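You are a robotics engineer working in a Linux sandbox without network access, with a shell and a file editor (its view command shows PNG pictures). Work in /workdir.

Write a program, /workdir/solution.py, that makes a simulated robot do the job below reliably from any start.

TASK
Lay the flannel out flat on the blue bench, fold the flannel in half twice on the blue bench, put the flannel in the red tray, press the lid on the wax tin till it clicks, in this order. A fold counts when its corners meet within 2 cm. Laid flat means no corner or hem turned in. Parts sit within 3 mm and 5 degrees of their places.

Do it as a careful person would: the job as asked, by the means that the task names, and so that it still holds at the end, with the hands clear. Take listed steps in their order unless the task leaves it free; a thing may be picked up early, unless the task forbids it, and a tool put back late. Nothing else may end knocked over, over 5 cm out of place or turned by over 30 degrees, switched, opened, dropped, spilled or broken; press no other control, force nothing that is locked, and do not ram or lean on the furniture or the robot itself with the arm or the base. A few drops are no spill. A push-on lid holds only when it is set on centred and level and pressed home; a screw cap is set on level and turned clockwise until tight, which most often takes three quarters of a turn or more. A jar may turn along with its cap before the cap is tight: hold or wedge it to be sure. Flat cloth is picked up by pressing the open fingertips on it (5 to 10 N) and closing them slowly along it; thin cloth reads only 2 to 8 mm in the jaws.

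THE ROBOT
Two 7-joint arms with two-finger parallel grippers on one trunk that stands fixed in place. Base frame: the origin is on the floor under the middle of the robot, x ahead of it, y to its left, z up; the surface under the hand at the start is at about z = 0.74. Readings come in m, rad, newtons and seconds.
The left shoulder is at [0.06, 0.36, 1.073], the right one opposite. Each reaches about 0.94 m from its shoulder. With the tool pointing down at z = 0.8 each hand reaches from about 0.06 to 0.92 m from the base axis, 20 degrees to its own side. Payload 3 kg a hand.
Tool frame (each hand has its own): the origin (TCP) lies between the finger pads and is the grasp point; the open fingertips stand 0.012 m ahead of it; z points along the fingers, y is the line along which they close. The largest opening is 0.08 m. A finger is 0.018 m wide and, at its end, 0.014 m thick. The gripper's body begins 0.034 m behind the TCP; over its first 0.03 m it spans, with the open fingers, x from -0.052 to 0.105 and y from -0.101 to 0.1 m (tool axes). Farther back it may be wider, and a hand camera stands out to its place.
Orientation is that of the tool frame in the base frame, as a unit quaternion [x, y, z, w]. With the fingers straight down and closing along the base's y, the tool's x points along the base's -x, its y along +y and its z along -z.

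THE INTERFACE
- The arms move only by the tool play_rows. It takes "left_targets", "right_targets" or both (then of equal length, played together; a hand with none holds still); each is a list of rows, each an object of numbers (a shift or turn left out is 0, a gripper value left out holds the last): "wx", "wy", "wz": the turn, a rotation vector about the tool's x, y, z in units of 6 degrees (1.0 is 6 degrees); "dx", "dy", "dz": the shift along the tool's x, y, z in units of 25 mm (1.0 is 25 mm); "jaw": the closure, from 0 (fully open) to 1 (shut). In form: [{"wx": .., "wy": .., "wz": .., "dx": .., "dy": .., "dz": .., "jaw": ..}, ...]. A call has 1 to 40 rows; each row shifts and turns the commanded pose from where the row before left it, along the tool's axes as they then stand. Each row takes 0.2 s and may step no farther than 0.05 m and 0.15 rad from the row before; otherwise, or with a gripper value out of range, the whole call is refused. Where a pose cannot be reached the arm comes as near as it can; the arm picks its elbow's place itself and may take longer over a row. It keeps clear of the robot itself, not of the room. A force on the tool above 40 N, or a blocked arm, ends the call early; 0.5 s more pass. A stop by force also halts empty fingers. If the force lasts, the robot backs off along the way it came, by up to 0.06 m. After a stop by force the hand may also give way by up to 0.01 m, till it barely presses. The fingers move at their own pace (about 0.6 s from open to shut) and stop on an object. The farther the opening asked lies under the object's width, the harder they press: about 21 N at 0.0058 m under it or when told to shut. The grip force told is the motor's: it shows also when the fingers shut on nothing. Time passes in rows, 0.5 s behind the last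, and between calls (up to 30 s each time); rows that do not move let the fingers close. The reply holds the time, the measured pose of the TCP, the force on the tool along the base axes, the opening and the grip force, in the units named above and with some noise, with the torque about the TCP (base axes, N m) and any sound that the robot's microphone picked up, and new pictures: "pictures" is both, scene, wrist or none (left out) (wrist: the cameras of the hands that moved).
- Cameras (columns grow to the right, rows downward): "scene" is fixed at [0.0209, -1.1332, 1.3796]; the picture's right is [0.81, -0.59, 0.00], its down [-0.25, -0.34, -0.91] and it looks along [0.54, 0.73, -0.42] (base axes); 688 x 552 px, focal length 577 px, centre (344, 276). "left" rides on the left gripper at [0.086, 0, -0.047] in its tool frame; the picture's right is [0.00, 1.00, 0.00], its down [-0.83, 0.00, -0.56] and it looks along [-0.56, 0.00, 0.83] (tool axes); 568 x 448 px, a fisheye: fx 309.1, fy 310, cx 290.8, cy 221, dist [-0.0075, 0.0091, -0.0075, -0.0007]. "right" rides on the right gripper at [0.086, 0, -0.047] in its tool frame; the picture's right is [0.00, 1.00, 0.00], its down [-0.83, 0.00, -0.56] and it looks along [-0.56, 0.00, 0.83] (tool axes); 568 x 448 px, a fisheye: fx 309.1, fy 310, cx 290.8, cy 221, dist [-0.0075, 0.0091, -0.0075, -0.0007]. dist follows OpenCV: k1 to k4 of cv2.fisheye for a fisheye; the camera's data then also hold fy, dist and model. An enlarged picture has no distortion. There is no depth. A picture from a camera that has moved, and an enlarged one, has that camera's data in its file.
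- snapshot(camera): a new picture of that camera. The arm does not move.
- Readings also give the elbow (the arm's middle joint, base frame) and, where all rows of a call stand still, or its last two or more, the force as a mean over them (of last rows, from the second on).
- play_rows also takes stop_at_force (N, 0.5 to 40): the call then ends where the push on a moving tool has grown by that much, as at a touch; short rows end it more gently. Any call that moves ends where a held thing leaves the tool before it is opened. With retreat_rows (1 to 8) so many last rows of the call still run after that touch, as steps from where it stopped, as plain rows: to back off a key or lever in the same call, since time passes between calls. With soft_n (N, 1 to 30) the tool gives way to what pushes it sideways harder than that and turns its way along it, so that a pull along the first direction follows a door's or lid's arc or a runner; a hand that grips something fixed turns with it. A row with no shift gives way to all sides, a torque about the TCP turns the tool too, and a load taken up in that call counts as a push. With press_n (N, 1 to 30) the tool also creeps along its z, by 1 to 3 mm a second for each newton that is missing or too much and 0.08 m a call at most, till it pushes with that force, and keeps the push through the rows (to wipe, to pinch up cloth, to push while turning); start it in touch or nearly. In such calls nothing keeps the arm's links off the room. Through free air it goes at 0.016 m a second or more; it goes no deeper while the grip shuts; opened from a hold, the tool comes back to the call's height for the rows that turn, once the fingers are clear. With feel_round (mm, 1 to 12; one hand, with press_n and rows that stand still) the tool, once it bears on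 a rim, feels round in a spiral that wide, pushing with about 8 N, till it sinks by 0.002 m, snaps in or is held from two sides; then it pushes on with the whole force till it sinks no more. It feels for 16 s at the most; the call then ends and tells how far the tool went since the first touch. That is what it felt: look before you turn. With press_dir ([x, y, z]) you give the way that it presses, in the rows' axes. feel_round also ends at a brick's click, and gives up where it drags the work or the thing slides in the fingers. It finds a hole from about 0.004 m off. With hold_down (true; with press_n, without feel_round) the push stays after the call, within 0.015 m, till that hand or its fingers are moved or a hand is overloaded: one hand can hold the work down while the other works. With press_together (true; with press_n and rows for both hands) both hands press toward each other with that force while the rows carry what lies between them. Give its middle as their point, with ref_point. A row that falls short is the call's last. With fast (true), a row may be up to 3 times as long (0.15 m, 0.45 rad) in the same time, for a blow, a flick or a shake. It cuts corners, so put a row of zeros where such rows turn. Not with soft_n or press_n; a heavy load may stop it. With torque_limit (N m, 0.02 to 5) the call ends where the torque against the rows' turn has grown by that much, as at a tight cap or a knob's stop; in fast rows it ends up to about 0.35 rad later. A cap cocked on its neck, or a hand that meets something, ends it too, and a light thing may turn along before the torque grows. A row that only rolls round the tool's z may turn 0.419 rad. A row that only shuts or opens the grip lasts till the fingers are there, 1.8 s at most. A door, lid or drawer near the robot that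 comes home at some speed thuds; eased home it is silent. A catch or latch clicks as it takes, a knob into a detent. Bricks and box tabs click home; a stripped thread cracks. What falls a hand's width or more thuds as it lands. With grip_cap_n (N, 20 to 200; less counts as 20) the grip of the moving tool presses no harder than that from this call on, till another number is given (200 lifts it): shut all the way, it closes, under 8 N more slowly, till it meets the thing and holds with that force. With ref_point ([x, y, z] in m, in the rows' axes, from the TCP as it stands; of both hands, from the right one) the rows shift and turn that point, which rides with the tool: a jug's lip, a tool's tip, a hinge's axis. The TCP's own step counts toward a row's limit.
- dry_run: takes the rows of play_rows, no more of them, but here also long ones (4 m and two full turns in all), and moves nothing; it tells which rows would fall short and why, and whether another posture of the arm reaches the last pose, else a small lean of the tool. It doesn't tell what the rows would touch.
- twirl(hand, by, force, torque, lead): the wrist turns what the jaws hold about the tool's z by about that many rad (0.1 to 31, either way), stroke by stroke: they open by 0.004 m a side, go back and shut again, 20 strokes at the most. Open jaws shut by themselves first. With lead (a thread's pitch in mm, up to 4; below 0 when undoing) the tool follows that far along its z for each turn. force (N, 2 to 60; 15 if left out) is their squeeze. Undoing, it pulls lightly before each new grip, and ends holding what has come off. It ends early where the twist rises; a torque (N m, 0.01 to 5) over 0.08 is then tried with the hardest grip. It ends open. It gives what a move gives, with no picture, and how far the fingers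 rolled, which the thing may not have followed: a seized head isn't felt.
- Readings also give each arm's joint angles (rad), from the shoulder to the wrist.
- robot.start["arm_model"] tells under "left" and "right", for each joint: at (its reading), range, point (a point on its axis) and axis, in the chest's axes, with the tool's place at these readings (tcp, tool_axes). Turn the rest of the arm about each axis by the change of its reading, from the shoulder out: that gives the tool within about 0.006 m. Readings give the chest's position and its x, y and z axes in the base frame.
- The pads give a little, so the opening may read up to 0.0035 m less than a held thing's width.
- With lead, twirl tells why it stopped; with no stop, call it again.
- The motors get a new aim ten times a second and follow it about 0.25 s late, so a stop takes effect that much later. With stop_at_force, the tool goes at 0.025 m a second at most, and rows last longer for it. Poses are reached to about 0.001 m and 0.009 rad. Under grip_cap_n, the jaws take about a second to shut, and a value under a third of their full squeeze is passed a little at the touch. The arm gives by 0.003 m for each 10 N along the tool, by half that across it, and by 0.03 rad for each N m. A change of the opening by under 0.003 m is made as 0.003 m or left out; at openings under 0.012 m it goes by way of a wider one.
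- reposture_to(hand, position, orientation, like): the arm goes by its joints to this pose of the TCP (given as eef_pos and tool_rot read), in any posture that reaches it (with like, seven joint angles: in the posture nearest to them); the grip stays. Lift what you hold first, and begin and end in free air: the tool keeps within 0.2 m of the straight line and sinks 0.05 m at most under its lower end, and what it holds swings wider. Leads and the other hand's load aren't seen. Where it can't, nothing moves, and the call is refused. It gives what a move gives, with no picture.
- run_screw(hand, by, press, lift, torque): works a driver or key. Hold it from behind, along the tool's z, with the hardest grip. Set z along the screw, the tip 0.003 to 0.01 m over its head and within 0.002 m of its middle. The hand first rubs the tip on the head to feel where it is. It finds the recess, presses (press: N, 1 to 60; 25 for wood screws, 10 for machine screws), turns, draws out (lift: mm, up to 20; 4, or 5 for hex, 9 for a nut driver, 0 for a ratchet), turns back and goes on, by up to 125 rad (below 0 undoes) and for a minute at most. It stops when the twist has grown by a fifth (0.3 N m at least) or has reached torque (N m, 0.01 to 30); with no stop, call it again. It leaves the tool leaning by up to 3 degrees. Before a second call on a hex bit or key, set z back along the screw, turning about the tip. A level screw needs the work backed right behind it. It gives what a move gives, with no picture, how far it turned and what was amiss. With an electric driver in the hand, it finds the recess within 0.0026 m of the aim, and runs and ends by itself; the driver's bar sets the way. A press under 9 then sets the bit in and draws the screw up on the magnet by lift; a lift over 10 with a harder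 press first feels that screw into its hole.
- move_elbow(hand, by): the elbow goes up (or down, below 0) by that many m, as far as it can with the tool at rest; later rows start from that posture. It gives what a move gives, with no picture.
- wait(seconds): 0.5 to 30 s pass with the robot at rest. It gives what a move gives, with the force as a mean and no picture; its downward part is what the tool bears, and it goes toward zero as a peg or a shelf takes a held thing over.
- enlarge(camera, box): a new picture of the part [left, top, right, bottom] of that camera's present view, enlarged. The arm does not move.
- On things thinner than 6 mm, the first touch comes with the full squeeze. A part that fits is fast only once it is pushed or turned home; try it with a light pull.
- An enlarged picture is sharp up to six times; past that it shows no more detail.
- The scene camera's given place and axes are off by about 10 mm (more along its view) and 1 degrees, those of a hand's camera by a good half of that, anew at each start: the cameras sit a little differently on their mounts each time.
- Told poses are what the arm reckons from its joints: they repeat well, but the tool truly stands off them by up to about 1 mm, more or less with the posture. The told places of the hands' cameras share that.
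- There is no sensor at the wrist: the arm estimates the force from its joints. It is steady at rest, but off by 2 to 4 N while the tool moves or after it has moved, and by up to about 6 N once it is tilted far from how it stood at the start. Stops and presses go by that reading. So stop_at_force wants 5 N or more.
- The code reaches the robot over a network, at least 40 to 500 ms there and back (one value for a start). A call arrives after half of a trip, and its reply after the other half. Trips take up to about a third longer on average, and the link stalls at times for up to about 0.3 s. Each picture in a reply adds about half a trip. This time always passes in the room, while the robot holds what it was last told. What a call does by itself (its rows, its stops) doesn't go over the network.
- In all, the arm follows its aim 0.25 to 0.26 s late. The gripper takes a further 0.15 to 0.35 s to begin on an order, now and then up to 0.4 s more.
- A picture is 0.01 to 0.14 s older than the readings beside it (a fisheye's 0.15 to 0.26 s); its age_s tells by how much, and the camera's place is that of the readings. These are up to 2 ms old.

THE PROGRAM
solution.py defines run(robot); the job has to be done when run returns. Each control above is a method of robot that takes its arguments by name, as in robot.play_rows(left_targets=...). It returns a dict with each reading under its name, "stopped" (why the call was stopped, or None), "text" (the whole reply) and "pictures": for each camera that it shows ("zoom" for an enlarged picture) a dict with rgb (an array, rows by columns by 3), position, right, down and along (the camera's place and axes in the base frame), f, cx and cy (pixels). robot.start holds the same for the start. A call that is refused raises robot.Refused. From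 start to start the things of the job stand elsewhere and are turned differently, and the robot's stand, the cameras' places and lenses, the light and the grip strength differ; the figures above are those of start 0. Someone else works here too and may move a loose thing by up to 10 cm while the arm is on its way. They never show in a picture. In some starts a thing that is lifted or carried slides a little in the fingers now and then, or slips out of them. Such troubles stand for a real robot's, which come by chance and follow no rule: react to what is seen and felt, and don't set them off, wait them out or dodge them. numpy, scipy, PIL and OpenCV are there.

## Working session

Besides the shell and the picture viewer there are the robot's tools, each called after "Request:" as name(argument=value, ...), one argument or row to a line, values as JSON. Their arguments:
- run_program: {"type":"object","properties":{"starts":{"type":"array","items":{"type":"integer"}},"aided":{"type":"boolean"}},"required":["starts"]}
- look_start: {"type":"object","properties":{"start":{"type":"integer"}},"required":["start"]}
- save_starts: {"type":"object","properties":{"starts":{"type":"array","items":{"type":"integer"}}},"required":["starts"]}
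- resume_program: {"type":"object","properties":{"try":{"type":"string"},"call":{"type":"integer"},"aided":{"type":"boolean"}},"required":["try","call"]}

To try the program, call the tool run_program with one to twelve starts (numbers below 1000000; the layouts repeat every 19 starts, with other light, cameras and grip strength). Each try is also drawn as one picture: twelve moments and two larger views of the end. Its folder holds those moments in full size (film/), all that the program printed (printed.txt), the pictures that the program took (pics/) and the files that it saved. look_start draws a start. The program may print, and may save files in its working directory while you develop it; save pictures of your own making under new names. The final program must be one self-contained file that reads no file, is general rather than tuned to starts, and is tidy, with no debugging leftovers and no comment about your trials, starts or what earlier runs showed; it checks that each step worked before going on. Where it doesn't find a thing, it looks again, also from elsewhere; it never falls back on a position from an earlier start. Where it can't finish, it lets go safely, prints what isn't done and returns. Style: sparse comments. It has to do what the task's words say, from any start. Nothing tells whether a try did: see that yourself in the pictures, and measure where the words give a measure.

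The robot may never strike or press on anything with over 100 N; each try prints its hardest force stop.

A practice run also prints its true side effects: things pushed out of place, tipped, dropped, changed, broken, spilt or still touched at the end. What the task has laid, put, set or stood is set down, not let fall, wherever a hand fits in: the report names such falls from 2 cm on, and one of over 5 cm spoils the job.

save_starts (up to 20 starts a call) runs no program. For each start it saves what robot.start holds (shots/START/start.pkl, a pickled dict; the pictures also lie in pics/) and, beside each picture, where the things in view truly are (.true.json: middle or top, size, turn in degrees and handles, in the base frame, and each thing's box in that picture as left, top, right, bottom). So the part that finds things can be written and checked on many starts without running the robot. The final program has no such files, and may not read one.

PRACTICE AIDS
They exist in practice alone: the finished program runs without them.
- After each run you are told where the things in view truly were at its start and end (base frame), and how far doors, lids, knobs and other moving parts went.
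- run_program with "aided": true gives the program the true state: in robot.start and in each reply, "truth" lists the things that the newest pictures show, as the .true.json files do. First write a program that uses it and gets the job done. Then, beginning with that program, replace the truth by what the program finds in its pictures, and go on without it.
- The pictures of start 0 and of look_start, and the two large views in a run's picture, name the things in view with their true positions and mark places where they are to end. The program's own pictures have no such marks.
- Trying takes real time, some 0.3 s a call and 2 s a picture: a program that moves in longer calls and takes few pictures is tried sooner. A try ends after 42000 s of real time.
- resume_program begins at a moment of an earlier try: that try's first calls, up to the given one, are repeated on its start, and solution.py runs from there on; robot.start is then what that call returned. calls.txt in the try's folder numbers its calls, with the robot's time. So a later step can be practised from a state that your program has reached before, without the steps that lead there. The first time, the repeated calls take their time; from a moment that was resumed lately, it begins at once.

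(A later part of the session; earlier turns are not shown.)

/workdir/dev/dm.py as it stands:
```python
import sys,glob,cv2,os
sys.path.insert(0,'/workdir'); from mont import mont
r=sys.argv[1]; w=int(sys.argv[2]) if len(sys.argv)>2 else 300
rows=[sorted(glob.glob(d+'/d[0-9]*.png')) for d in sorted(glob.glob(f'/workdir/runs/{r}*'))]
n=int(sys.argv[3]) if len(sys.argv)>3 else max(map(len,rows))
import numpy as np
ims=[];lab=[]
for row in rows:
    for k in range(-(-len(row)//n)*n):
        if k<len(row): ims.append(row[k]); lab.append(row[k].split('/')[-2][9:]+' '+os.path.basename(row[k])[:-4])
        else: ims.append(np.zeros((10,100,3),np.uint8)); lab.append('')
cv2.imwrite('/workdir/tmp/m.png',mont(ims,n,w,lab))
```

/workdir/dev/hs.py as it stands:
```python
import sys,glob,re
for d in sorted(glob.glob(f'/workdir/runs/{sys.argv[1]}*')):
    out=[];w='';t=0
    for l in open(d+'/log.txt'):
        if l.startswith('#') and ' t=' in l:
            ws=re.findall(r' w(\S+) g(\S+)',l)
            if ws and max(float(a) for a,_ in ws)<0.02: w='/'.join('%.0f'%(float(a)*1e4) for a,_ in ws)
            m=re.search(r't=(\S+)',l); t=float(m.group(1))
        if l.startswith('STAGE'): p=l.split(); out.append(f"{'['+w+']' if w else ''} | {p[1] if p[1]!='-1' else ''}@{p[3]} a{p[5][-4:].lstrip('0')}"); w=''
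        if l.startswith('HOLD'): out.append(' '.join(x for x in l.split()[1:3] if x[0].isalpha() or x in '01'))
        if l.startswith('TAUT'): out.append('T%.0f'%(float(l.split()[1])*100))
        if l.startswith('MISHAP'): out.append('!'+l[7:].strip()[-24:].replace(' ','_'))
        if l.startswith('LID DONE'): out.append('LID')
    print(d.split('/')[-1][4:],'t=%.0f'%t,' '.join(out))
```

View /workdir/tmp/m.png

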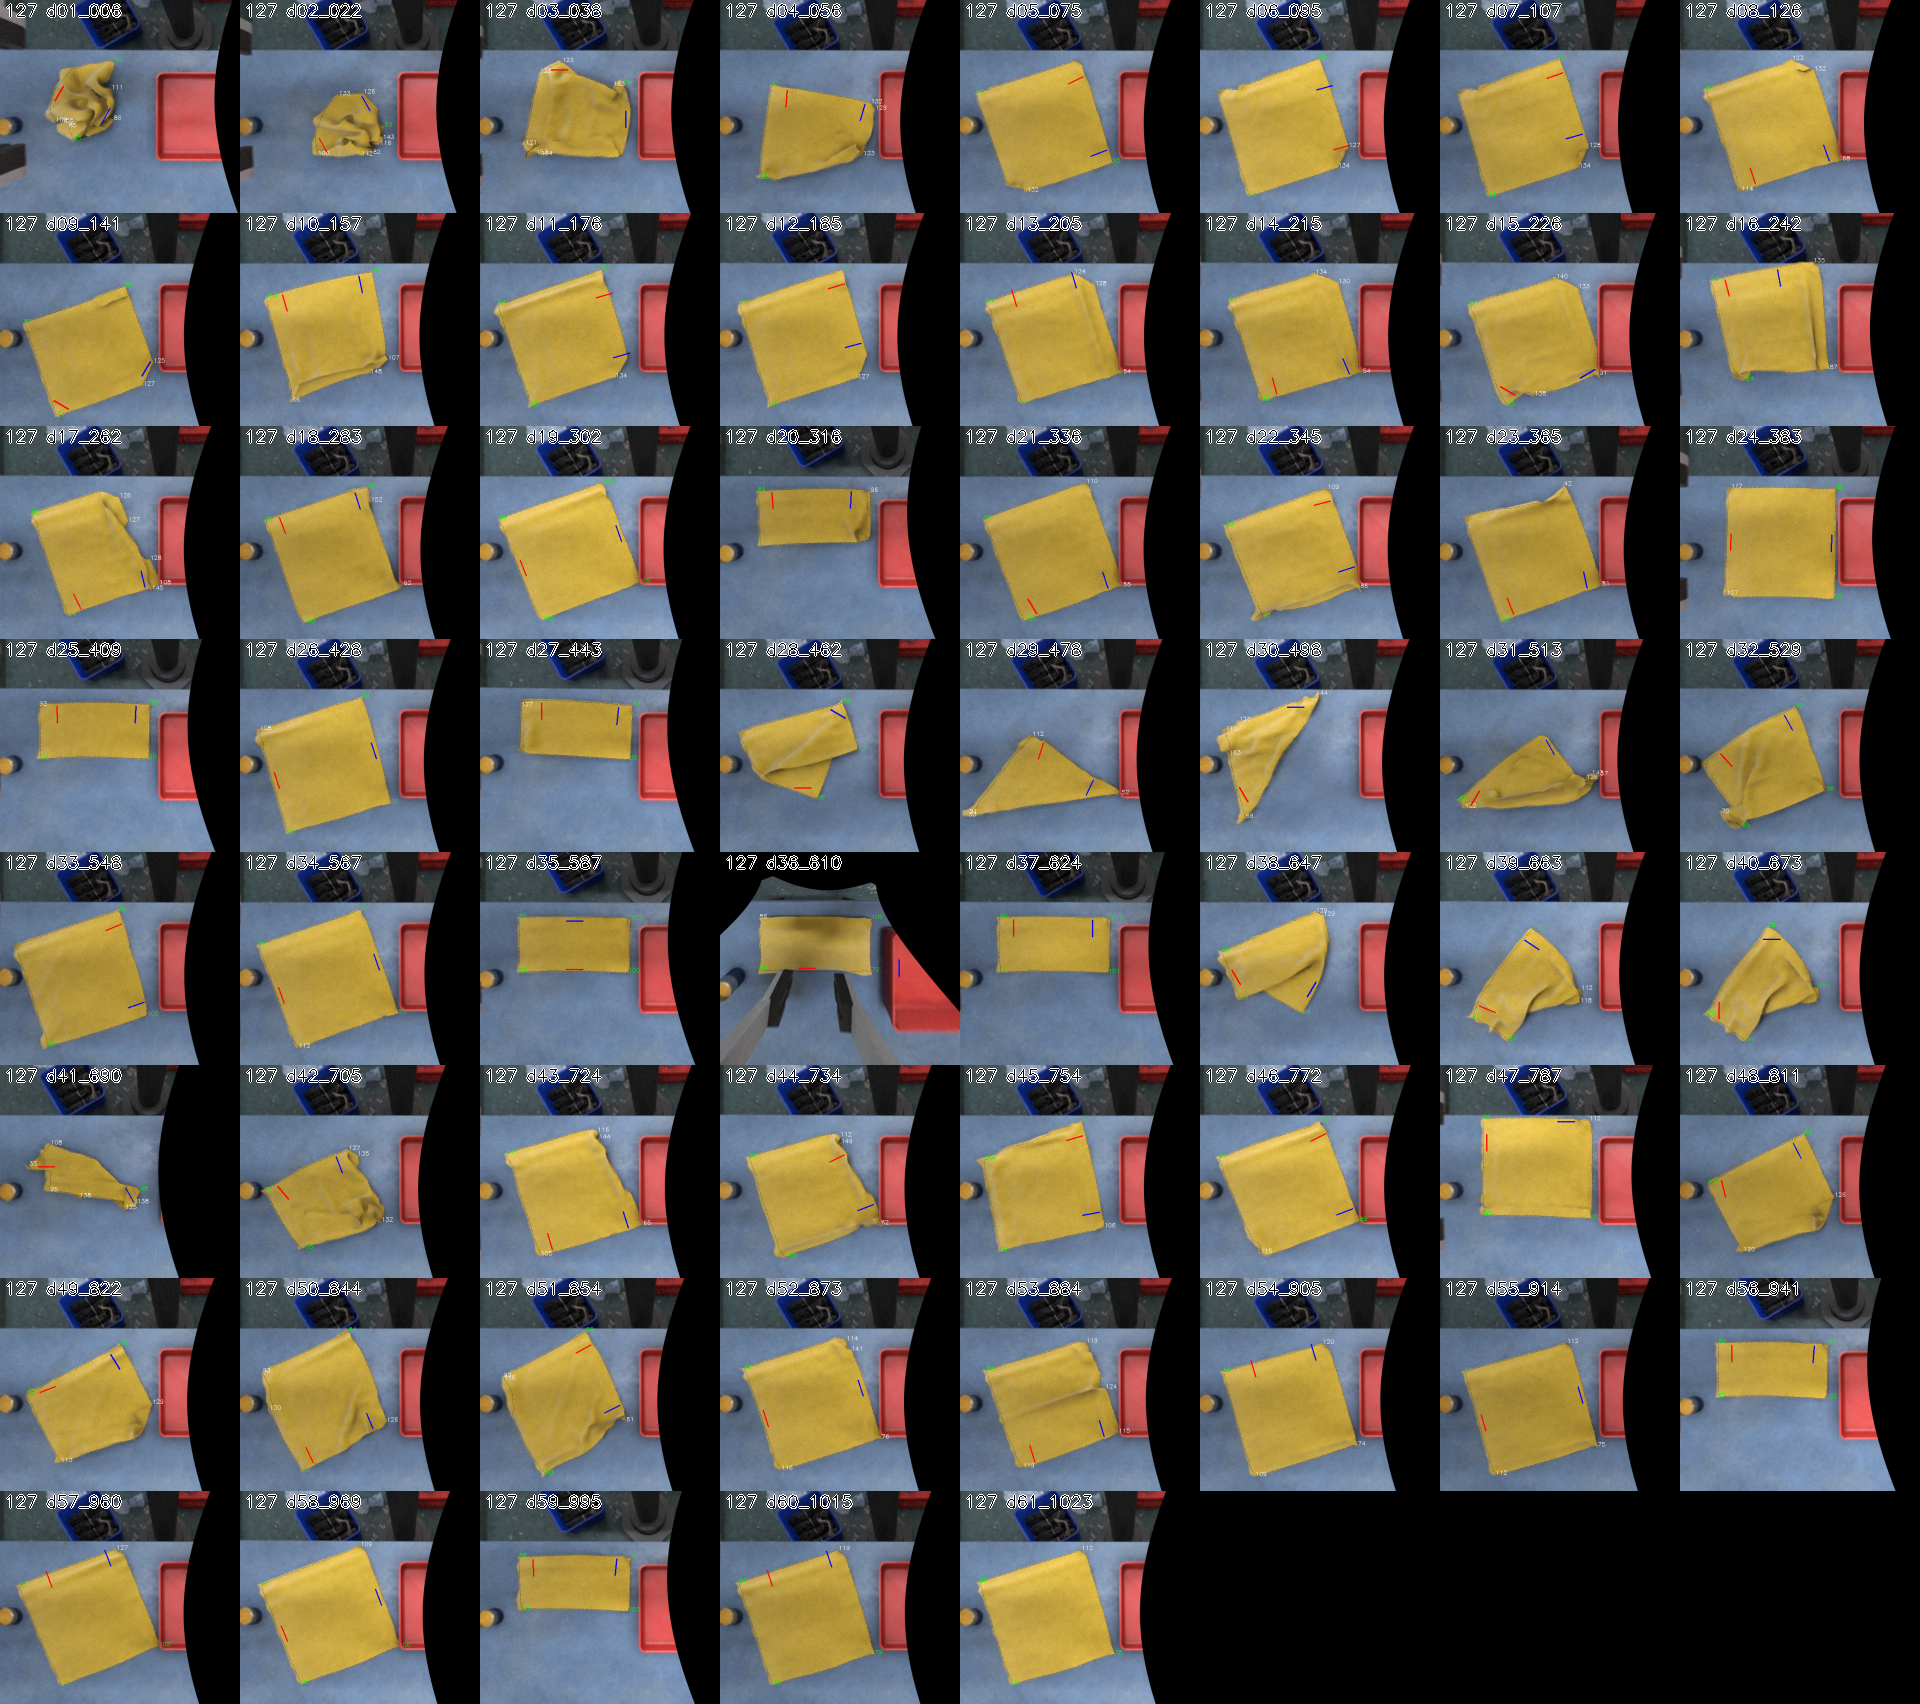

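```bash
cd /workdir; awk '/^#580 /,/^#624 /' runs/060_start127/log.txt | grep -v "TRAYFIT\|TORQUE" | cut -c1-420
```

```text
#580 play_rows t=1411.9 real=7.4 stop=None l:[  0.5107  -0.043    1.0804 -90.081    0.0002] F[0.3, 0.0, -0.1] w0.0446 g0.0 r:[ 0.5107 -0.3425  1.0803 89.8377  0.0814] F[0.3, 0.2, -3.6] w0.0446 g0.1 [-0.2  0.3  1.   1.8 -0.3  1.2 -0.7] [-1.  -0.5  1.   2.3  0.5  1.2 -1.9]
TRAY 0.37 [0.606 0.126] 0
SHAPE 1 off [0.0043 0.0004 0.0068 0.0009] stray 0.0043 blunt 0.0056 skew 0.0017 area 0.515 [[0.613, -0.36], [0.616, -0.026], [0.45, -0.024], [0.447, -0.361]]
RIDGE 4.6 [0.0007 0.0029 0.0056 0.0031]
STAGE 1 call 580 area 0.51
SITE -0.823 [ 0.606 -0.126] 0 1 0.148 room 0.045 0.062 spare 0.1 0.065
#581 dry 33 left hand would fall short: row 13, 14, 15 (row 13: the arm would meet the other arm; short by 0.027 m and 0.0 rad; another posture of the arm reaches the last pose) | right hand would fall short: row 15 (row 15: the arm would meet 
#582 dry 33 left hand would fall short: row 13, 14, 15 (row 13: the arm would meet the other arm; short by 0.027 m and 0.0 rad; another posture of the arm reaches the last pose) | right hand would fall short: row 15 (row 15: the arm would meet 
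#583 dry 32 left hand would fall short: row 13, 14, 15 (row 13: the arm would meet the other arm; short by 0.027 m and 0.0 rad; another posture of the arm reaches the last pose) | right hand would fall short: row 15 (row 15: the arm would meet 
#584 dry 33 left hand would fall short: row 12, 13, 14, 15 (row 12: the arm is stretched; short by 0.01 m and 0.052 rad; another posture of the arm reaches the last pose) | right hand would fall short: row 15 (row 15: the arm would meet the oth
#585 dry 33 left hand would fall short: row 12, 13, 14, 15 (row 12: the arm is stretched; short by 0.01 m and 0.052 rad; another posture of the arm reaches the last pose) | right hand would fall short: row 15 (row 15: the arm would meet the oth
#586 dry 32 left hand would fall short: row 12, 13, 14, 15 (row 12: the arm is stretched; short by 0.01 m and 0.052 rad; another posture of the arm reaches the last pose) | right hand would fall short: row 15 (row 15: the arm would meet the oth
SITE -0.823 [ 0.606 -0.126] 0 1 0.148 room 0.045 0.062 spare 0.1 0.065
#587 dry 33 every row is in reach
STATE 35 call 587 area 0.51 [(86, 2.0, 0.22, (336, 165)), (85, 1.4, 0.21, (165, 330)), (101, 1.6, 0.19, (330, 161)), (103, 1.0, 0.17, (158, 339))]
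HOLD fold 1 [ 0.535  -0.1924] 89.86248399296619 to [ 0.606 -0.126] 0
#588 play_rows t=1420.3 real=13.9 stop=None l:[ 0.4604 -0.1924  0.8416 -0.5888  0.1743] F[0.0, 0.4, -2.8] w0.0446 g0.1 r:[  0.6088  -0.1928   0.8392 179.9126  -0.0613] F[-0.3, -0.8, -2.6] w0.0446 g0.1 [ 0.6  0.7  0.4  1.7 -0.6  0.7  1.4] [ 0.1  0.5  0.2  2.  -0.1  0.8 -2.8]
#589 play_rows t=1423.3 real=6.9 stop=None l:[ 0.4603 -0.1924  0.8419 -0.5888  0.1743] F[0.2, 0.9, -1.7] w0.0446 g0.0 r:[  0.6089  -0.1925   0.7933 179.8948   0.0531] F[0.2, 1.2, -1.5] w0.0446 g0.0
    TEXT right hand out of reach, approached as far as the arm can: row 2 (row 2: the arm would meet the other arm; short by 0.019 m and 0.0 rad)
MISHAP something is in the way of the fingers
#590 play_rows t=1424.4 real=5.5 stop=stopped in row 2 (left hand): the arm was blocked (arm near the other arm); the commanded pose is now the measured one l:[ 0.4599 -0.1928  0.8416 -0.6776  8.3744] F[-1.7, 1.1, -2.0] w0.0446 g0.0 r:[  0.6088  -0.1915   0.7966 180.0084  -8.3754] F[-0.7, 1.9, -1.2] w0.0446 g0.0 [ 0.6  0.7  0.4  1.7 -0.6  0.7  1.3] [ 1.1  0.8 -0.8  2.   0.8  0.9 -3.4]
    TEXT right hand out of reach, approached as far as the arm can: row 2 (row 2: the arm would meet the other arm; short by 0.013 m and 0.052 rad)
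#591 play_rows t=1425.7 real=3.0 stop=None l:[ 0.4621 -0.1912  0.8432 -0.6777  7.9091] F[0.4, 0.9, -1.5] w0.0446 g0.1 r:[  0.6084  -0.1931   0.7958 179.8857  -8.3754] F[-0.7, 1.1, -1.3] w0.0446 g0.1
    TEXT left hand out of reach, approached as far as the arm can: row 1 (row 1: the arm would meet the other arm; short by 0.022 m and 0.07 rad)
#592 play_rows t=1426.9 real=2.5 stop=None l:[ 0.4621 -0.1907  0.8431 -0.6777  7.9091] F[0.6, -0.3, -0.9] w0.0446 g0.1 r:[  0.6133  -0.2293   0.8237 179.7727  -0.9163] F[-0.5, 1.8, -0.6] w0.0446 g0.0
    TEXT right hand out of reach, approached as far as the arm can: row 2 (row 2: the arm would meet the other arm; short by 0.004 m and 0.017 rad)
#593 play_rows t=1427.8 real=3.8 stop=stopped in row 1 (left hand): the arm was blocked (arm near the other arm); the commanded pose is now the measured one l:[ 0.4621 -0.191   0.8432 -0.6777  7.9091] F[0.5, -0.6, -0.3] w0.0446 g0.0 r:[  0.6133  -0.2293   0.8235 179.6573  -1.0309] F[-0.8, 1.7, -0.4] w0.0446 g0.1 [ 0.6  0.7  0.4  1.7 -0.6  0.7  1.3] [ 1.1  0.7 -0.9  2.1  0.9  0.8 -3.5]
    TEXT left hand out of reach, approached as far as the arm can: row 1 (row 1: the arm would meet the other arm; short by 0.002 m and 0.07 rad)
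    TEXT right hand out of reach, approached as far as the arm can: row 1 (row 1: the arm would meet the other arm; short by 0.009 m and 0.017 rad)
#594 play_rows t=1429.2 real=2.2 stop=None l:[ 0.4631 -0.1906  0.8442 -0.6777  7.9091] F[-1.6, -0.3, -1.5] w0.0446 g0.1 r:[  0.6133  -0.2292   0.8235 179.6573  -1.0309] F[-0.7, 1.7, -0.5] w0.0446 g0.0
    TEXT left hand out of reach, approached as far as the arm can: row 1 (row 1: the arm would meet the other arm; short by 0.024 m and 0.07 rad)
#595 play_rows t=1430.4 real=2.1 stop=None l:[ 0.4631 -0.1906  0.8442 -0.6777  7.9091] F[-1.8, -1.2, -0.9] w0.0446 g0.1 r:[  0.6153  -0.2697   0.8538 179.6562   0.    ] F[0.2, 0.9, -2.6] w0.0446 g0.1
#596 play_rows t=1431.7 real=4.5 stop=None l:[ 0.462  -0.1849  0.854  -3.7782  4.4664] F[-1.6, 0.0, -3.0] w0.0446 g0.1 r:[  0.6154  -0.2756   0.8677 171.9757   0.    ] F[0.0, -0.1, -1.6] w0.0446 g0.0 [ 0.5  0.7  0.5  1.7 -0.5  0.8  1.2] [ 1.1  0.6 -1.   2.1  0.8  0.8 -3.4]
    TEXT left hand out of reach, approached as far as the arm can: row 2 (row 2: the arm would meet the other arm; short by 0.014 m and 0.087 rad)
TRAY 0.21 [0.596 0.098] -5
#597 reposture_to t=1433.8 real=3.7 stop=None l:[ 0.4623 -0.1842  0.853  -3.7825  4.5846] F[-0.7, 0.1, -2.5] w0.0446 g0.1 r:[  0.6154  -0.2757   0.8676 172.0899   0.    ] F[-0.5, -0.2, -1.6] w0.0446 g0.1 [ 0.3  0.8  0.7  1.7 -0.8  0.9  1.3] [ 1.1  0.6 -1.   2.1  0.8  0.8 -3.4]
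REFUSED reposture_to it found no way there; nothing moved
SHAPE 2 off [0.1673 0.0019 0.1728 0.0001] stray 0.0040 blunt 0.0043 skew 0.0007 area 0.515 [[0.612, -0.357], [0.616, -0.025], [0.449, -0.021], [0.446, -0.359]]
SHAPE 1 off [0.0023 0.0019 0.0078 0.0001] stray 0.0040 blunt 0.0043 skew 0.0007 area 0.515 [[0.612, -0.357], [0.616, -0.025], [0.449, -0.021], [0.446, -0.359]]
RIDGE 46.8 [0.0009 0.0024 0.0043 0.0043]
SHAPE 0 off [ 0.0023 -0.1631  0.0078 -0.1649] stray 0.0040 blunt 0.0043 skew 0.0007 area 0.515 [[0.612, -0.357], [0.616, -0.025], [0.449, -0.021], [0.446, -0.359]]
STAGE -1 call 597 area 0.51
#598 dry 21 left hand would fall short: row 1 (row 1: the arm would meet the other arm; short by 0.015 m and 0.157 rad; another posture of the arm reaches the last pose) | right hand would fall short: row 1 (row 1: the arm would meet the other 
#599 dry 22 left hand would fall short: row 1 (row 1: the arm would meet the other arm; short by 0.011 m and 0.105 rad; another posture of the arm reaches the last pose) | right hand would fall short: row 1 (row 1: the arm would meet the other 
#600 dry 22 left hand would fall short: row 1 (row 1: the arm would meet the other arm; short by 0.011 m and 0.105 rad; another posture of the arm reaches the last pose) | right hand would fall short: row 1 (row 1: the arm would meet the other 
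#601 dry 22 left hand would fall short: row 1 (row 1: the arm would meet the other arm; short by 0.011 m and 0.105 rad; another posture of the arm reaches the last pose) | right hand would fall short: row 1 (row 1: the arm would meet the other 
#602 dry 22 left hand would fall short: row 1 (row 1: the arm would meet the other arm; short by 0.012 m and 0.105 rad; another posture of the arm reaches the last pose) | right hand would fall short: row 1 (row 1: the arm would meet the other 
#603 dry 23 left hand would fall short: row 1 (row 1: the arm would meet the other arm; short by 0.011 m and 0.14 rad; another posture of the arm reaches the last pose) | right hand would fall short: row 1 (row 1: the arm would meet the other a
#604 dry 22 left hand would fall short: row 1 (row 1: the arm would meet the other arm; short by 0.01 m and 0.157 rad; another posture of the arm reaches the last pose) | right hand would fall short: row 1 (row 1: the arm would meet the other a
#605 dry 23 left hand would fall short: row 1 (row 1: the arm would meet the other arm; short by 0.008 m and 0.14 rad; another posture of the arm reaches the last pose) | right hand would fall short: row 1 (row 1: the arm would meet the other a
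#606 dry 22 left hand would fall short: row 1 (row 1: the arm would meet the other arm; short by 0.007 m and 0.14 rad; another posture of the arm reaches the last pose) | right hand would fall short: row 1 (row 1: the arm would meet the other a
#607 dry 22 left hand would fall short: row 1 (row 1: the arm would meet the other arm; short by 0.006 m and 0.157 rad; another posture of the arm reaches the last pose) | right hand would fall short: row 1 (row 1: the arm would meet the other 
#608 dry 33 left hand would fall short: row 1 (row 1: the arm would meet the other arm; short by 0.006 m and 0.052 rad; another posture of the arm reaches the last pose) | right hand would fall short: row 1 (row 1: the arm would meet the other 
#609 dry 22 left hand would fall short: row 1 (row 1: the arm would meet the other arm; short by 0.008 m and 0.07 rad; another posture of the arm reaches the last pose) | right hand would fall short: row 1 (row 1: the arm would meet the other a
#610 dry 22 left hand would fall short: row 1 (row 1: the arm would meet the other arm; short by 0.008 m and 0.052 rad; another posture of the arm reaches the last pose) | right hand would fall short: row 1 (row 1: the arm would meet the other 
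STATE 36 call 610 area 0.51 [(86, 0.3, 0.8, False), (85, 1.5, 0.19, (163, 338)), (79, 1.3, 0.23, (339, 159)), (105, 1.1, 0.26, (161, 341))]
HOLD shake right
#611 play_rows t=1446.3 real=14.7 stop=None l:[ 0.4624 -0.1853  0.854  -3.7779  4.5808] F[1.1, 1.6, -2.8] w0.0446 g0.0 r:[  0.6178  -0.2735   0.86   164.3716   0.    ] F[0.4, 0.5, -1.6] w0.0446 g0.1 [ 0.3  0.8  0.7  1.7 -0.8  0.9  1.3] [ 1.2  0.7 -1.   2.1  0.8  0.8 -3.3]
    TEXT left hand out of reach, approached as far as the arm can: row 1 (row 1: the arm would meet the other arm; short by 0.014 m and 0.105 rad)
#612 play_rows t=1447.7 real=2.2 stop=None l:[ 0.4624 -0.1854  0.8539 -3.7779  4.5808] F[0.6, 1.1, -2.9] w0.0446 g0.1 r:[  0.6178  -0.2736   0.8601 164.5987   0.    ] F[0.5, 0.4, -1.9] w0.0446 g0.1
    TEXT left hand out of reach, approached as far as the arm can: row 1 (row 1: the arm would meet the other arm; short by 0.025 m and 0.035 rad)
#613 play_rows t=1448.9 real=2.2 stop=None l:[ 0.4625 -0.1852  0.854  -3.7779  4.5808] F[0.5, 0.6, -2.8] w0.0446 g0.0 r:[  0.6167  -0.3134   0.8903 164.5986   0.0154] F[-0.4, 0.1, -2.3] w0.0446 g0.1
#614 play_rows t=1449.9 real=4.1 stop=None l:[ 0.4624 -0.1853  0.8539 -3.7779  4.5808] F[-0.8, -0.2, -2.7] w0.0446 g0.1 r:[  0.6185  -0.3109   0.878  159.6055   0.0203] F[-0.1, -0.8, -1.0] w0.0446 g0.1 [ 0.3  0.8  0.7  1.7 -0.8  0.9  1.3] [ 1.1  0.7 -1.1  2.1  0.8  0.8 -3.2]
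    TEXT left hand out of reach, approached as far as the arm can: row 1 (row 1: the arm would meet the other arm; short by 0.021 m and 0.105 rad)
    TEXT right hand out of reach, approached as far as the arm can: row 1 (row 1: the arm would meet the other arm; short by 0.008 m and 0.052 rad)
#615 play_rows t=1451.2 real=2.1 stop=None l:[ 0.4625 -0.1852  0.8539 -3.7779  4.5808] F[-0.9, -0.1, -2.6] w0.0446 g0.1 r:[  0.6186  -0.311    0.878  159.6055   0.0203] F[0.0, -1.4, -1.2] w0.0446 g0.1
    TEXT left hand out of reach, approached as far as the arm can: row 1 (row 1: the arm would meet the other arm; short by 0.025 m and 0.035 rad)
#616 play_rows t=1452.4 real=1.9 stop=None l:[ 0.4626 -0.1853  0.8539 -3.7779  4.5808] F[-1.1, 0.0, -2.1] w0.0446 g0.0 r:[  0.6144  -0.3513   0.9072 159.7184   0.0202] F[-0.7, 1.9, -2.1] w0.0446 g0.1
#617 play_rows t=1454.5 real=5.6 stop=None l:[ 0.4636 -0.181   0.8624 -5.272   3.095 ] F[-1.1, 1.1, -2.4] w0.0446 g0.1 r:[  0.616   -0.3458   0.8788 151.3983  -0.1132] F[-1.6, -0.8, -1.2] w0.0446 g0.0 [ 0.3  0.8  0.8  1.7 -0.7  0.9  1.3] [ 0.6  0.4 -0.5  2.2  0.3  0.7 -2.8]
    TEXT left hand out of reach, approached as far as the arm can: row 1 (row 1: the arm would meet the other arm; short by 0.019 m and 0.07 rad)
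#618 play_rows t=1460.4 real=9.9 stop=None l:[ 0.464  -0.1806  0.8623 -5.272   3.095 ] F[-1.7, 1.2, -2.8] w0.0446 g0.1 r:[ 0.6093 -0.2691  0.8286 62.6751 -0.0809] F[-1.0, 1.1, -2.2] w0.0446 g0.0
    TEXT right hand out of reach, approached as far as the arm can: row 12 (row 12: the arm would meet the other arm; short by 0.007 m and 0.122 rad)
MISHAP something is in the way of the fingers
#619 play_rows t=1461.7 real=4.4 stop=None l:[ 0.4638 -0.1803  0.8547 -5.2702  1.5971] F[-1.2, 0.2, -1.4] w0.0446 g0.0 r:[ 0.609  -0.2699  0.8457 62.7723  0.0597] F[0.7, 0.4, -1.5] w0.0446 g0.1 [ 0.3  0.8  0.8  1.7 -0.7  0.9  1.3] [-0.9  0.8  1.1  2.1 -0.9  0.8 -0.3]
    TEXT left hand out of reach, approached as far as the arm can: row 1 (row 1: the arm would meet the other arm; short by 0.009 m and 0.035 rad)
#620 play_rows t=1463.2 real=2.7 stop=None l:[ 0.4869 -0.1553  0.8811 -5.2725  0.2237] F[-0.7, 0.4, -1.1] w0.0446 g0.0 r:[ 0.6089 -0.2693  0.8457 62.7723  0.0597] F[0.6, -0.4, -1.8] w0.0446 g0.2
    TEXT left hand out of reach, approached as far as the arm can: row 2 (row 2: the arm would meet the other arm; short by 0.006 m and 0.0 rad)
#621 play_rows t=1464.4 real=2.0 stop=None l:[ 0.4875 -0.1547  0.8809 -5.2727  0.3434] F[-1.9, -0.1, -0.5] w0.0446 g0.0 r:[ 0.6086 -0.3089  0.8759 62.7723  0.1574] F[-1.2, 0.6, -2.0] w0.0446 g0.1
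#622 play_rows t=1468.0 real=8.9 stop=None l:[  0.5311  -0.0409   1.0801 -90.081    0.0001] F[-1.4, -1.2, -2.2] w0.0446 g0.0 r:[ 0.5307 -0.3407  1.0796 90.162  -0.0809] F[1.1, 0.1, -0.6] w0.0446 g0.0 [-0.4  0.6  1.4  1.7 -0.6  1.3 -0.5] [-1.7  0.7  2.   2.3 -0.7  1.3 -1. ]
TRAY 0.37 [0.606 0.126] 0
#623 reposture_to t=1473.1 real=10.0 stop=None l:[  0.5315  -0.0405   1.0798 -90.       0.    ] F[-0.3, -1.3, -2.5] w0.0446 g0.1 r:[ 0.5305 -0.3409  1.08   90.0812 -0.243 ] F[-1.4, 1.0, -1.7] w0.0446 g0.1 [-0.4  0.6  1.4  1.7 -0.6  1.3 -0.5] [-0.1 -0.2  0.1  2.3  0.   1.1 -1.6]
SHAPE 0 off [ 0.0036 -0.1632  0.0064 -0.1631] stray 0.0046 blunt 0.0052 skew 0.0012 area 0.517 [[0.614, -0.359], [0.616, -0.026], [0.449, -0.024], [0.447, -0.36]]
STAGE -1 call 623 area 0.52
#624 dry 17 every row is in reach
```

```bash
cd /workdir; grep -h "HOLD fold 1" runs/060*/log.txt runs/05[0-9]*/log.txt | awk '{print $0}' | sed 's/HOLD fold 1//' | cut -c1-90 | sort | uniq | head -80; grep -n "SITE" runs/060_start127/log.txt | cut -c1-140 | awk 'NR%3==0' | head -30
```

```text
 [ 0.3925 -0.0777] -88.78306074125385 to [ 0.458 -0.018] 0
 [ 0.3935 -0.0815] -91.0114249235201 to [ 0.458 -0.024] 0
 [ 0.3961 -0.081 ] -86.74049244944764 to [ 0.458 -0.018] 0
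 [ 0.3966 -0.0864] -86.26676071158414 to [ 0.458 -0.024] 0
 [ 0.4054 -0.0645] -86.44241258373918 to [0.462 0.   ] 0
 [ 0.4075 -0.0571] -86.33187311304715 to [0.464 0.   ] 0
 [ 0.4075 -0.0642] -86.81754762938226 to [0.466 0.   ] 0
 [ 0.4081 -0.0584] -86.54 to [0.466 0.   ] 0
 [ 0.4081 -0.0619] -87.98039801236261 to [0.464 0.   ] 0
 [ 0.4103 -0.0584] -87.12231055331132 to [0.464 0.   ] 0
 [ 0.4136 -0.0726] -87.01892423247502 to [0.466 0.   ] 0
 [ 0.4167 -0.0692] -86.40030760297523 to [0.466 0.   ] 0
 [ 0.4312 -0.0839] -90.07869147789584 to [ 0.508 -0.018] 0
 [ 0.4428 -0.1468] -89.8229038526313 to [ 0.508 -0.072] 0
 [ 0.4476 -0.11  ] -92.18264348048618 to [ 0.508 -0.03 ] 0
 [ 0.4524 -0.1498] -85.96950795779553 to [ 0.508 -0.066] 0
 [ 0.4535 -0.1167] -85.884010909176 to [ 0.506 -0.03 ] 0
 [ 0.4581 -0.1181] -86.46886857789714 to [ 0.51 -0.03] 0
 [ 0.4603 -0.1188] -86.54975897789431 to [ 0.51 -0.03] 0
 [ 0.4607 -0.118 ] -86.81836255667392 to [ 0.51 -0.03] 0
 [ 0.4611 -0.1177] -86.46114096834917 to [ 0.51 -0.03] 0
 [ 0.4708 -0.0717] -89.54334059991996 to [ 0.558 -0.024] 0
 [ 0.4845 -0.0952] -91.61188743780377 to [ 0.556 -0.018] 0
 [ 0.4852 -0.0942] -91.20417300629077 to [ 0.556 -0.018] 0
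 [ 0.4924 -0.1006] -90.26842259690783 to [ 0.556 -0.018] 0
 [ 0.4928 -0.1118] -91.224731060359 to [ 0.556 -0.03 ] 0
 [ 0.4931 -0.114 ] -94.24923873070685 to [ 0.556 -0.024] 0
 [ 0.4932 -0.0949] -90.60117449934702 to [ 0.556 -0.018] 0
 [ 0.4939 -0.1059] -90.45055736533145 to [ 0.556 -0.024] 0
 [ 0.494  -0.1105] -93.24713513551973 to [ 0.556 -0.024] 0
 [ 0.4993 -0.1083] -91.91182958185593 to [ 0.558 -0.03 ] 0
 [ 0.5119 -0.1183] -91.66183380905908 to [ 0.606 -0.072] 0
 [ 0.5182 -0.1165] -89.88093113813655 to [ 0.606 -0.072] 0
 [ 0.5192 -0.12  ] -89.784617021826 to [ 0.606 -0.072] 0
 [ 0.5198 -0.1319] -89.78784514373608 to [ 0.606 -0.078] 0
 [ 0.5213 -0.1326] -90.5728959058519 to [ 0.606 -0.078] 0
 [ 0.5217 -0.1193] -89.94609872696219 to [ 0.606 -0.072] 0
 [ 0.535  -0.1924] 89.86248399296619 to [ 0.606 -0.126] 0
 [ 0.5394 -0.149 ] -89.9446632872083 to [ 0.606 -0.072] 0
94:SITE -1.165 [ 0.774 -0.18 ] 13 1 0.274 room 0.023 0.115 spare 0.009 0.064
212:SITE -1.759 [ 0.516 -0.252] 19 -1 0.192 room 0.015 0.035 spare 0.073 -0.01
302:SITE -1.478 [ 0.516 -0.252] 19 -1 0.238 room 0.015 0.035 spare 0.076 0.004
457:SITE -2.001 [ 0.516 -0.252] 19 -1 0.159 room 0.015 0.035 spare 0.072 -0.022
545:SITE -0.964 [ 0.594 -0.192] 0 1 0.309 room 0.031 0.06 spare 0.088 0.026
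673:SITE -1.275 [ 0.732 -0.18 ] 0 1 0.241 room 0.019 0.067 spare 0.003 0.042
722:SITE -0.823 [ 0.606 -0.126] 0 1 0.149 room 0.045 0.062 spare 0.1 0.065
803:SITE -1.478 [ 0.516 -0.252] 19 -1 0.241 room 0.015 0.035 spare 0.076 0.004
902:SITE -1.112 [ 0.762 -0.204] 8 1 0.33 room 0.026 0.107 spare 0.012 0.057
992:SITE -1.479 [ 0.516 -0.252] 19 -1 0.249 room 0.015 0.035 spare 0.076 0.004
1041:SITE -0.823 [ 0.606 -0.126] 0 1 0.148 room 0.045 0.062 spare 0.1 0.065
1246:SITE -1.192 [ 0.78  -0.186] 13 1 0.285 room 0.024 0.12 spare 0.007 0.064
1358:SITE -1.478 [ 0.516 -0.252] 19 -1 0.237 room 0.015 0.035 spare 0.076 0.004
1487:SITE -1.507 [ 0.498 -0.264] 19 -1 0.204 room 0.016 0.037 spare 0.069 0.001
1598:SITE -1.344 [ 0.768 -0.168] 19 1 0.23 room 0.017 0.095 spare 0.004 0.071
1671:SITE -0.823 [ 0.606 -0.126] 0 1 0.148 room 0.045 0.062 spare 0.1 0.065
1754:SITE -0.823 [ 0.606 -0.126] 0 1 0.146 room 0.045 0.062 spare 0.1 0.065
```

```bash
cd /workdir; python3 dev/hs.py 060_start129; python3 dev/hs.py 060_start125; grep -h "FIRST\|LAYERS" runs/060*/log.txt | tr '\n' ';' | cut -c1-1500; python3 dev/dm.py 060_start129 240 8; tail -3 runs/060_start129/calls.txt; for d in runs/060*; do echo -n "$(basename $d) $(grep -c '^#' $d/log.txt); "; done
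```

```text
start129 t=2394  | @5 a.27 rim T21 [26/22] | @21 a.51 rim T36 [26/24] | @36 a.45 rim T37 [29/27] | @51 a.42 rim T25 [30/22] | @67 a.32 rim T32 [26/26] | @82 a.31 rim T23 [19/27] | @98 a.36 rim T44 [26/22] | @114 a.40 shake left  | @127 a.34 hem T18 [130/130] | @147 a.34 rim T36 [22/32] | @164 a.42 rim T24 [18/26] | @180 a.66 rim !_is_now_the_measured_one [29/18] | @200 a.23 rim T22 [19/56] | @222 a.39 rim T32 [22/45] | @238 a.59 hem T22 [134/134] | 0@257 a.97 fold 0 [18/26] | @272 a.50 whole T26 [134/134] | 0@290 a1.00 fold 0 [26/18] | @306 a.51 whole T27 [130/131] | @327 a.98 whole T25 [133/126] | @346 a.98 wipe left [0/0] | 0@356 a.99 fold 0 [26/26] | 1@372 a.50 fold 1 !and_has_lost_the_flannel [34/0] | @392 a.43 whole T26 [125/125] | 0@411 a1.00 fold 0 [26/26] | 1@426 a.51 fold 1 !and_has_lost_the_flannel [38/0] | @446 a.42 whole T25 [134/130] | @465 a.50 rim T25 [24/26] | @481 a.71 hem T24 [134/131] | @500 a1.01 hem T22 [130/133] | @519 a1.00 wipe right [0/0] | @528 a1.01 whole over T26 [24/22] | @543 a.87 hem T23 [134/134] | @561 a1.00 whole T25 [125/125] | @580 a.96 wipe left [0/0] | @589 a.96 hem T25 [134/134] | 0@608 a.99 fold 0 [22/18] | @623 a.50 whole T26 [131/125] | 0@642 a1.01 fold 0 [26/26] | 1@657 a.51 fold 1 !and_has_lost_the_flannel [35/0] | @677 a.42 hem T25 [126/131] | @697 a.54 rim T34 [24/26] | @719 a.50 rim T29 [26/26] | @735 a.84 whole T24 [131/125] | @754 a.97 hem T23 [134/131] | @774 a1.01 whole over T25 [24/24] | @788 a.88 hem T23 [134/131] | @807 a1.00 wipe left [0/0] | 0@817 a1.00 fold 0 [26/26] | 1@833 a.50 fold 1 !and_has_lost_the_flannel [38/0] | @855 a.44 whole T26 [134/125] | @874 a.99 whole T25 [128/133] | @893 a.95 hem T23 [125/134] | @913 a.98 whole T24 [125/130] | @933 a1.01 whole again over T25 [26/24] | @948 a.82 hem T23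 [125/131] | @969 a.93 whole T25 [134/125] | @987 a.97 hem T23 [125/131] | @1007 a1.00 whole over T25 [24/26] | @1021 a.90 hem T19
start125 t=743  | @5 a.28 rim T22 [24/26] | @19 a.52 rim T36 [19/20] | @34 a.49 hem T18 [132/127] | @56 a.67 rim T31 [19/34] | @72 a.76 whole T25 [126/126] | 0@93 a1.00 fold 0 [23/23] | 1@109 a.50 fold 1 !and_has_lost_the_flannel [17/0] | @132 a.46 whole T25 [127/124] | @151 a1.01 whole again T25 [132/124] | 0@173 a1.02 fold 0 [26/20] | 1@188 a.50 fold 1 !a_pinch_has_missed  | @201 a.47 whole T26 [126/127] | 0@221 a1.02 fold 0 !a_pinch_has_missed [0/22] | @233 a.93 hem T24 [133/132] | 0@255 a1.03 fold 0 [26/26] | 1@270 a.52 fold 1 [35/48] | 2@294 a.26 stow [46/58] | 3@313 a.26 LID
FIRST 0.0045 0.0029;LAYERS left 0.0045 0.0061 0.0029;FIRST 0.0034 0.0024;LAYERS left 0.0034 0.005 0.0024;FIRST 0.004 0.0025;LAYERS left 0.004 0.005 0.0025;FIRST 0.004 0.0025;LAYERS left 0.004 0.0043 0.0025;FIRST 0.0035 0.0024;LAYERS left 0.0035 0.0043 0.0024;FIRST 0.0037 0.0025;LAYERS left 0.0037 0.0056 0.0025;FIRST 0.0036 0.0026;LAYERS left 0.0036 0.0047 0.0026;FIRST 0.0018 0.0023;FIRST 0.0034 0.0026;LAYERS left 0.0034 0.005 0.0026;FIRST 0.0032 0.0026;LAYERS left 0.0034 0.0048 0.0026;FIRST 0.0034 0.0026;FIRST 0.0038 0.0026;FIRST 0.0035 0.0026;FIRST 0.0037 0.0026;FIRST 0.0035 0.0026;LAYERS left 0.0035 0.0051 0.0026;FIRST 0.0038 0.0025;LAYERS left 0.004 0.0055 0.0025;FIRST 0.0042 0.0025;LAYERS left 0.004 0.0046 0.0025;
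1039 2388.8 s play_rows
1040 2392.0 s play_rows
1041 2393.6 s play_rows
060_start114 214; 060_start115 134; 060_start118 921; 060_start119 198; 060_start121 488; 060_start124 159; 060_start125 333; 060_start127 1024; 060_start128 379; 060_start129 1041; 060_start131 257; 060_start132 1149; 
```

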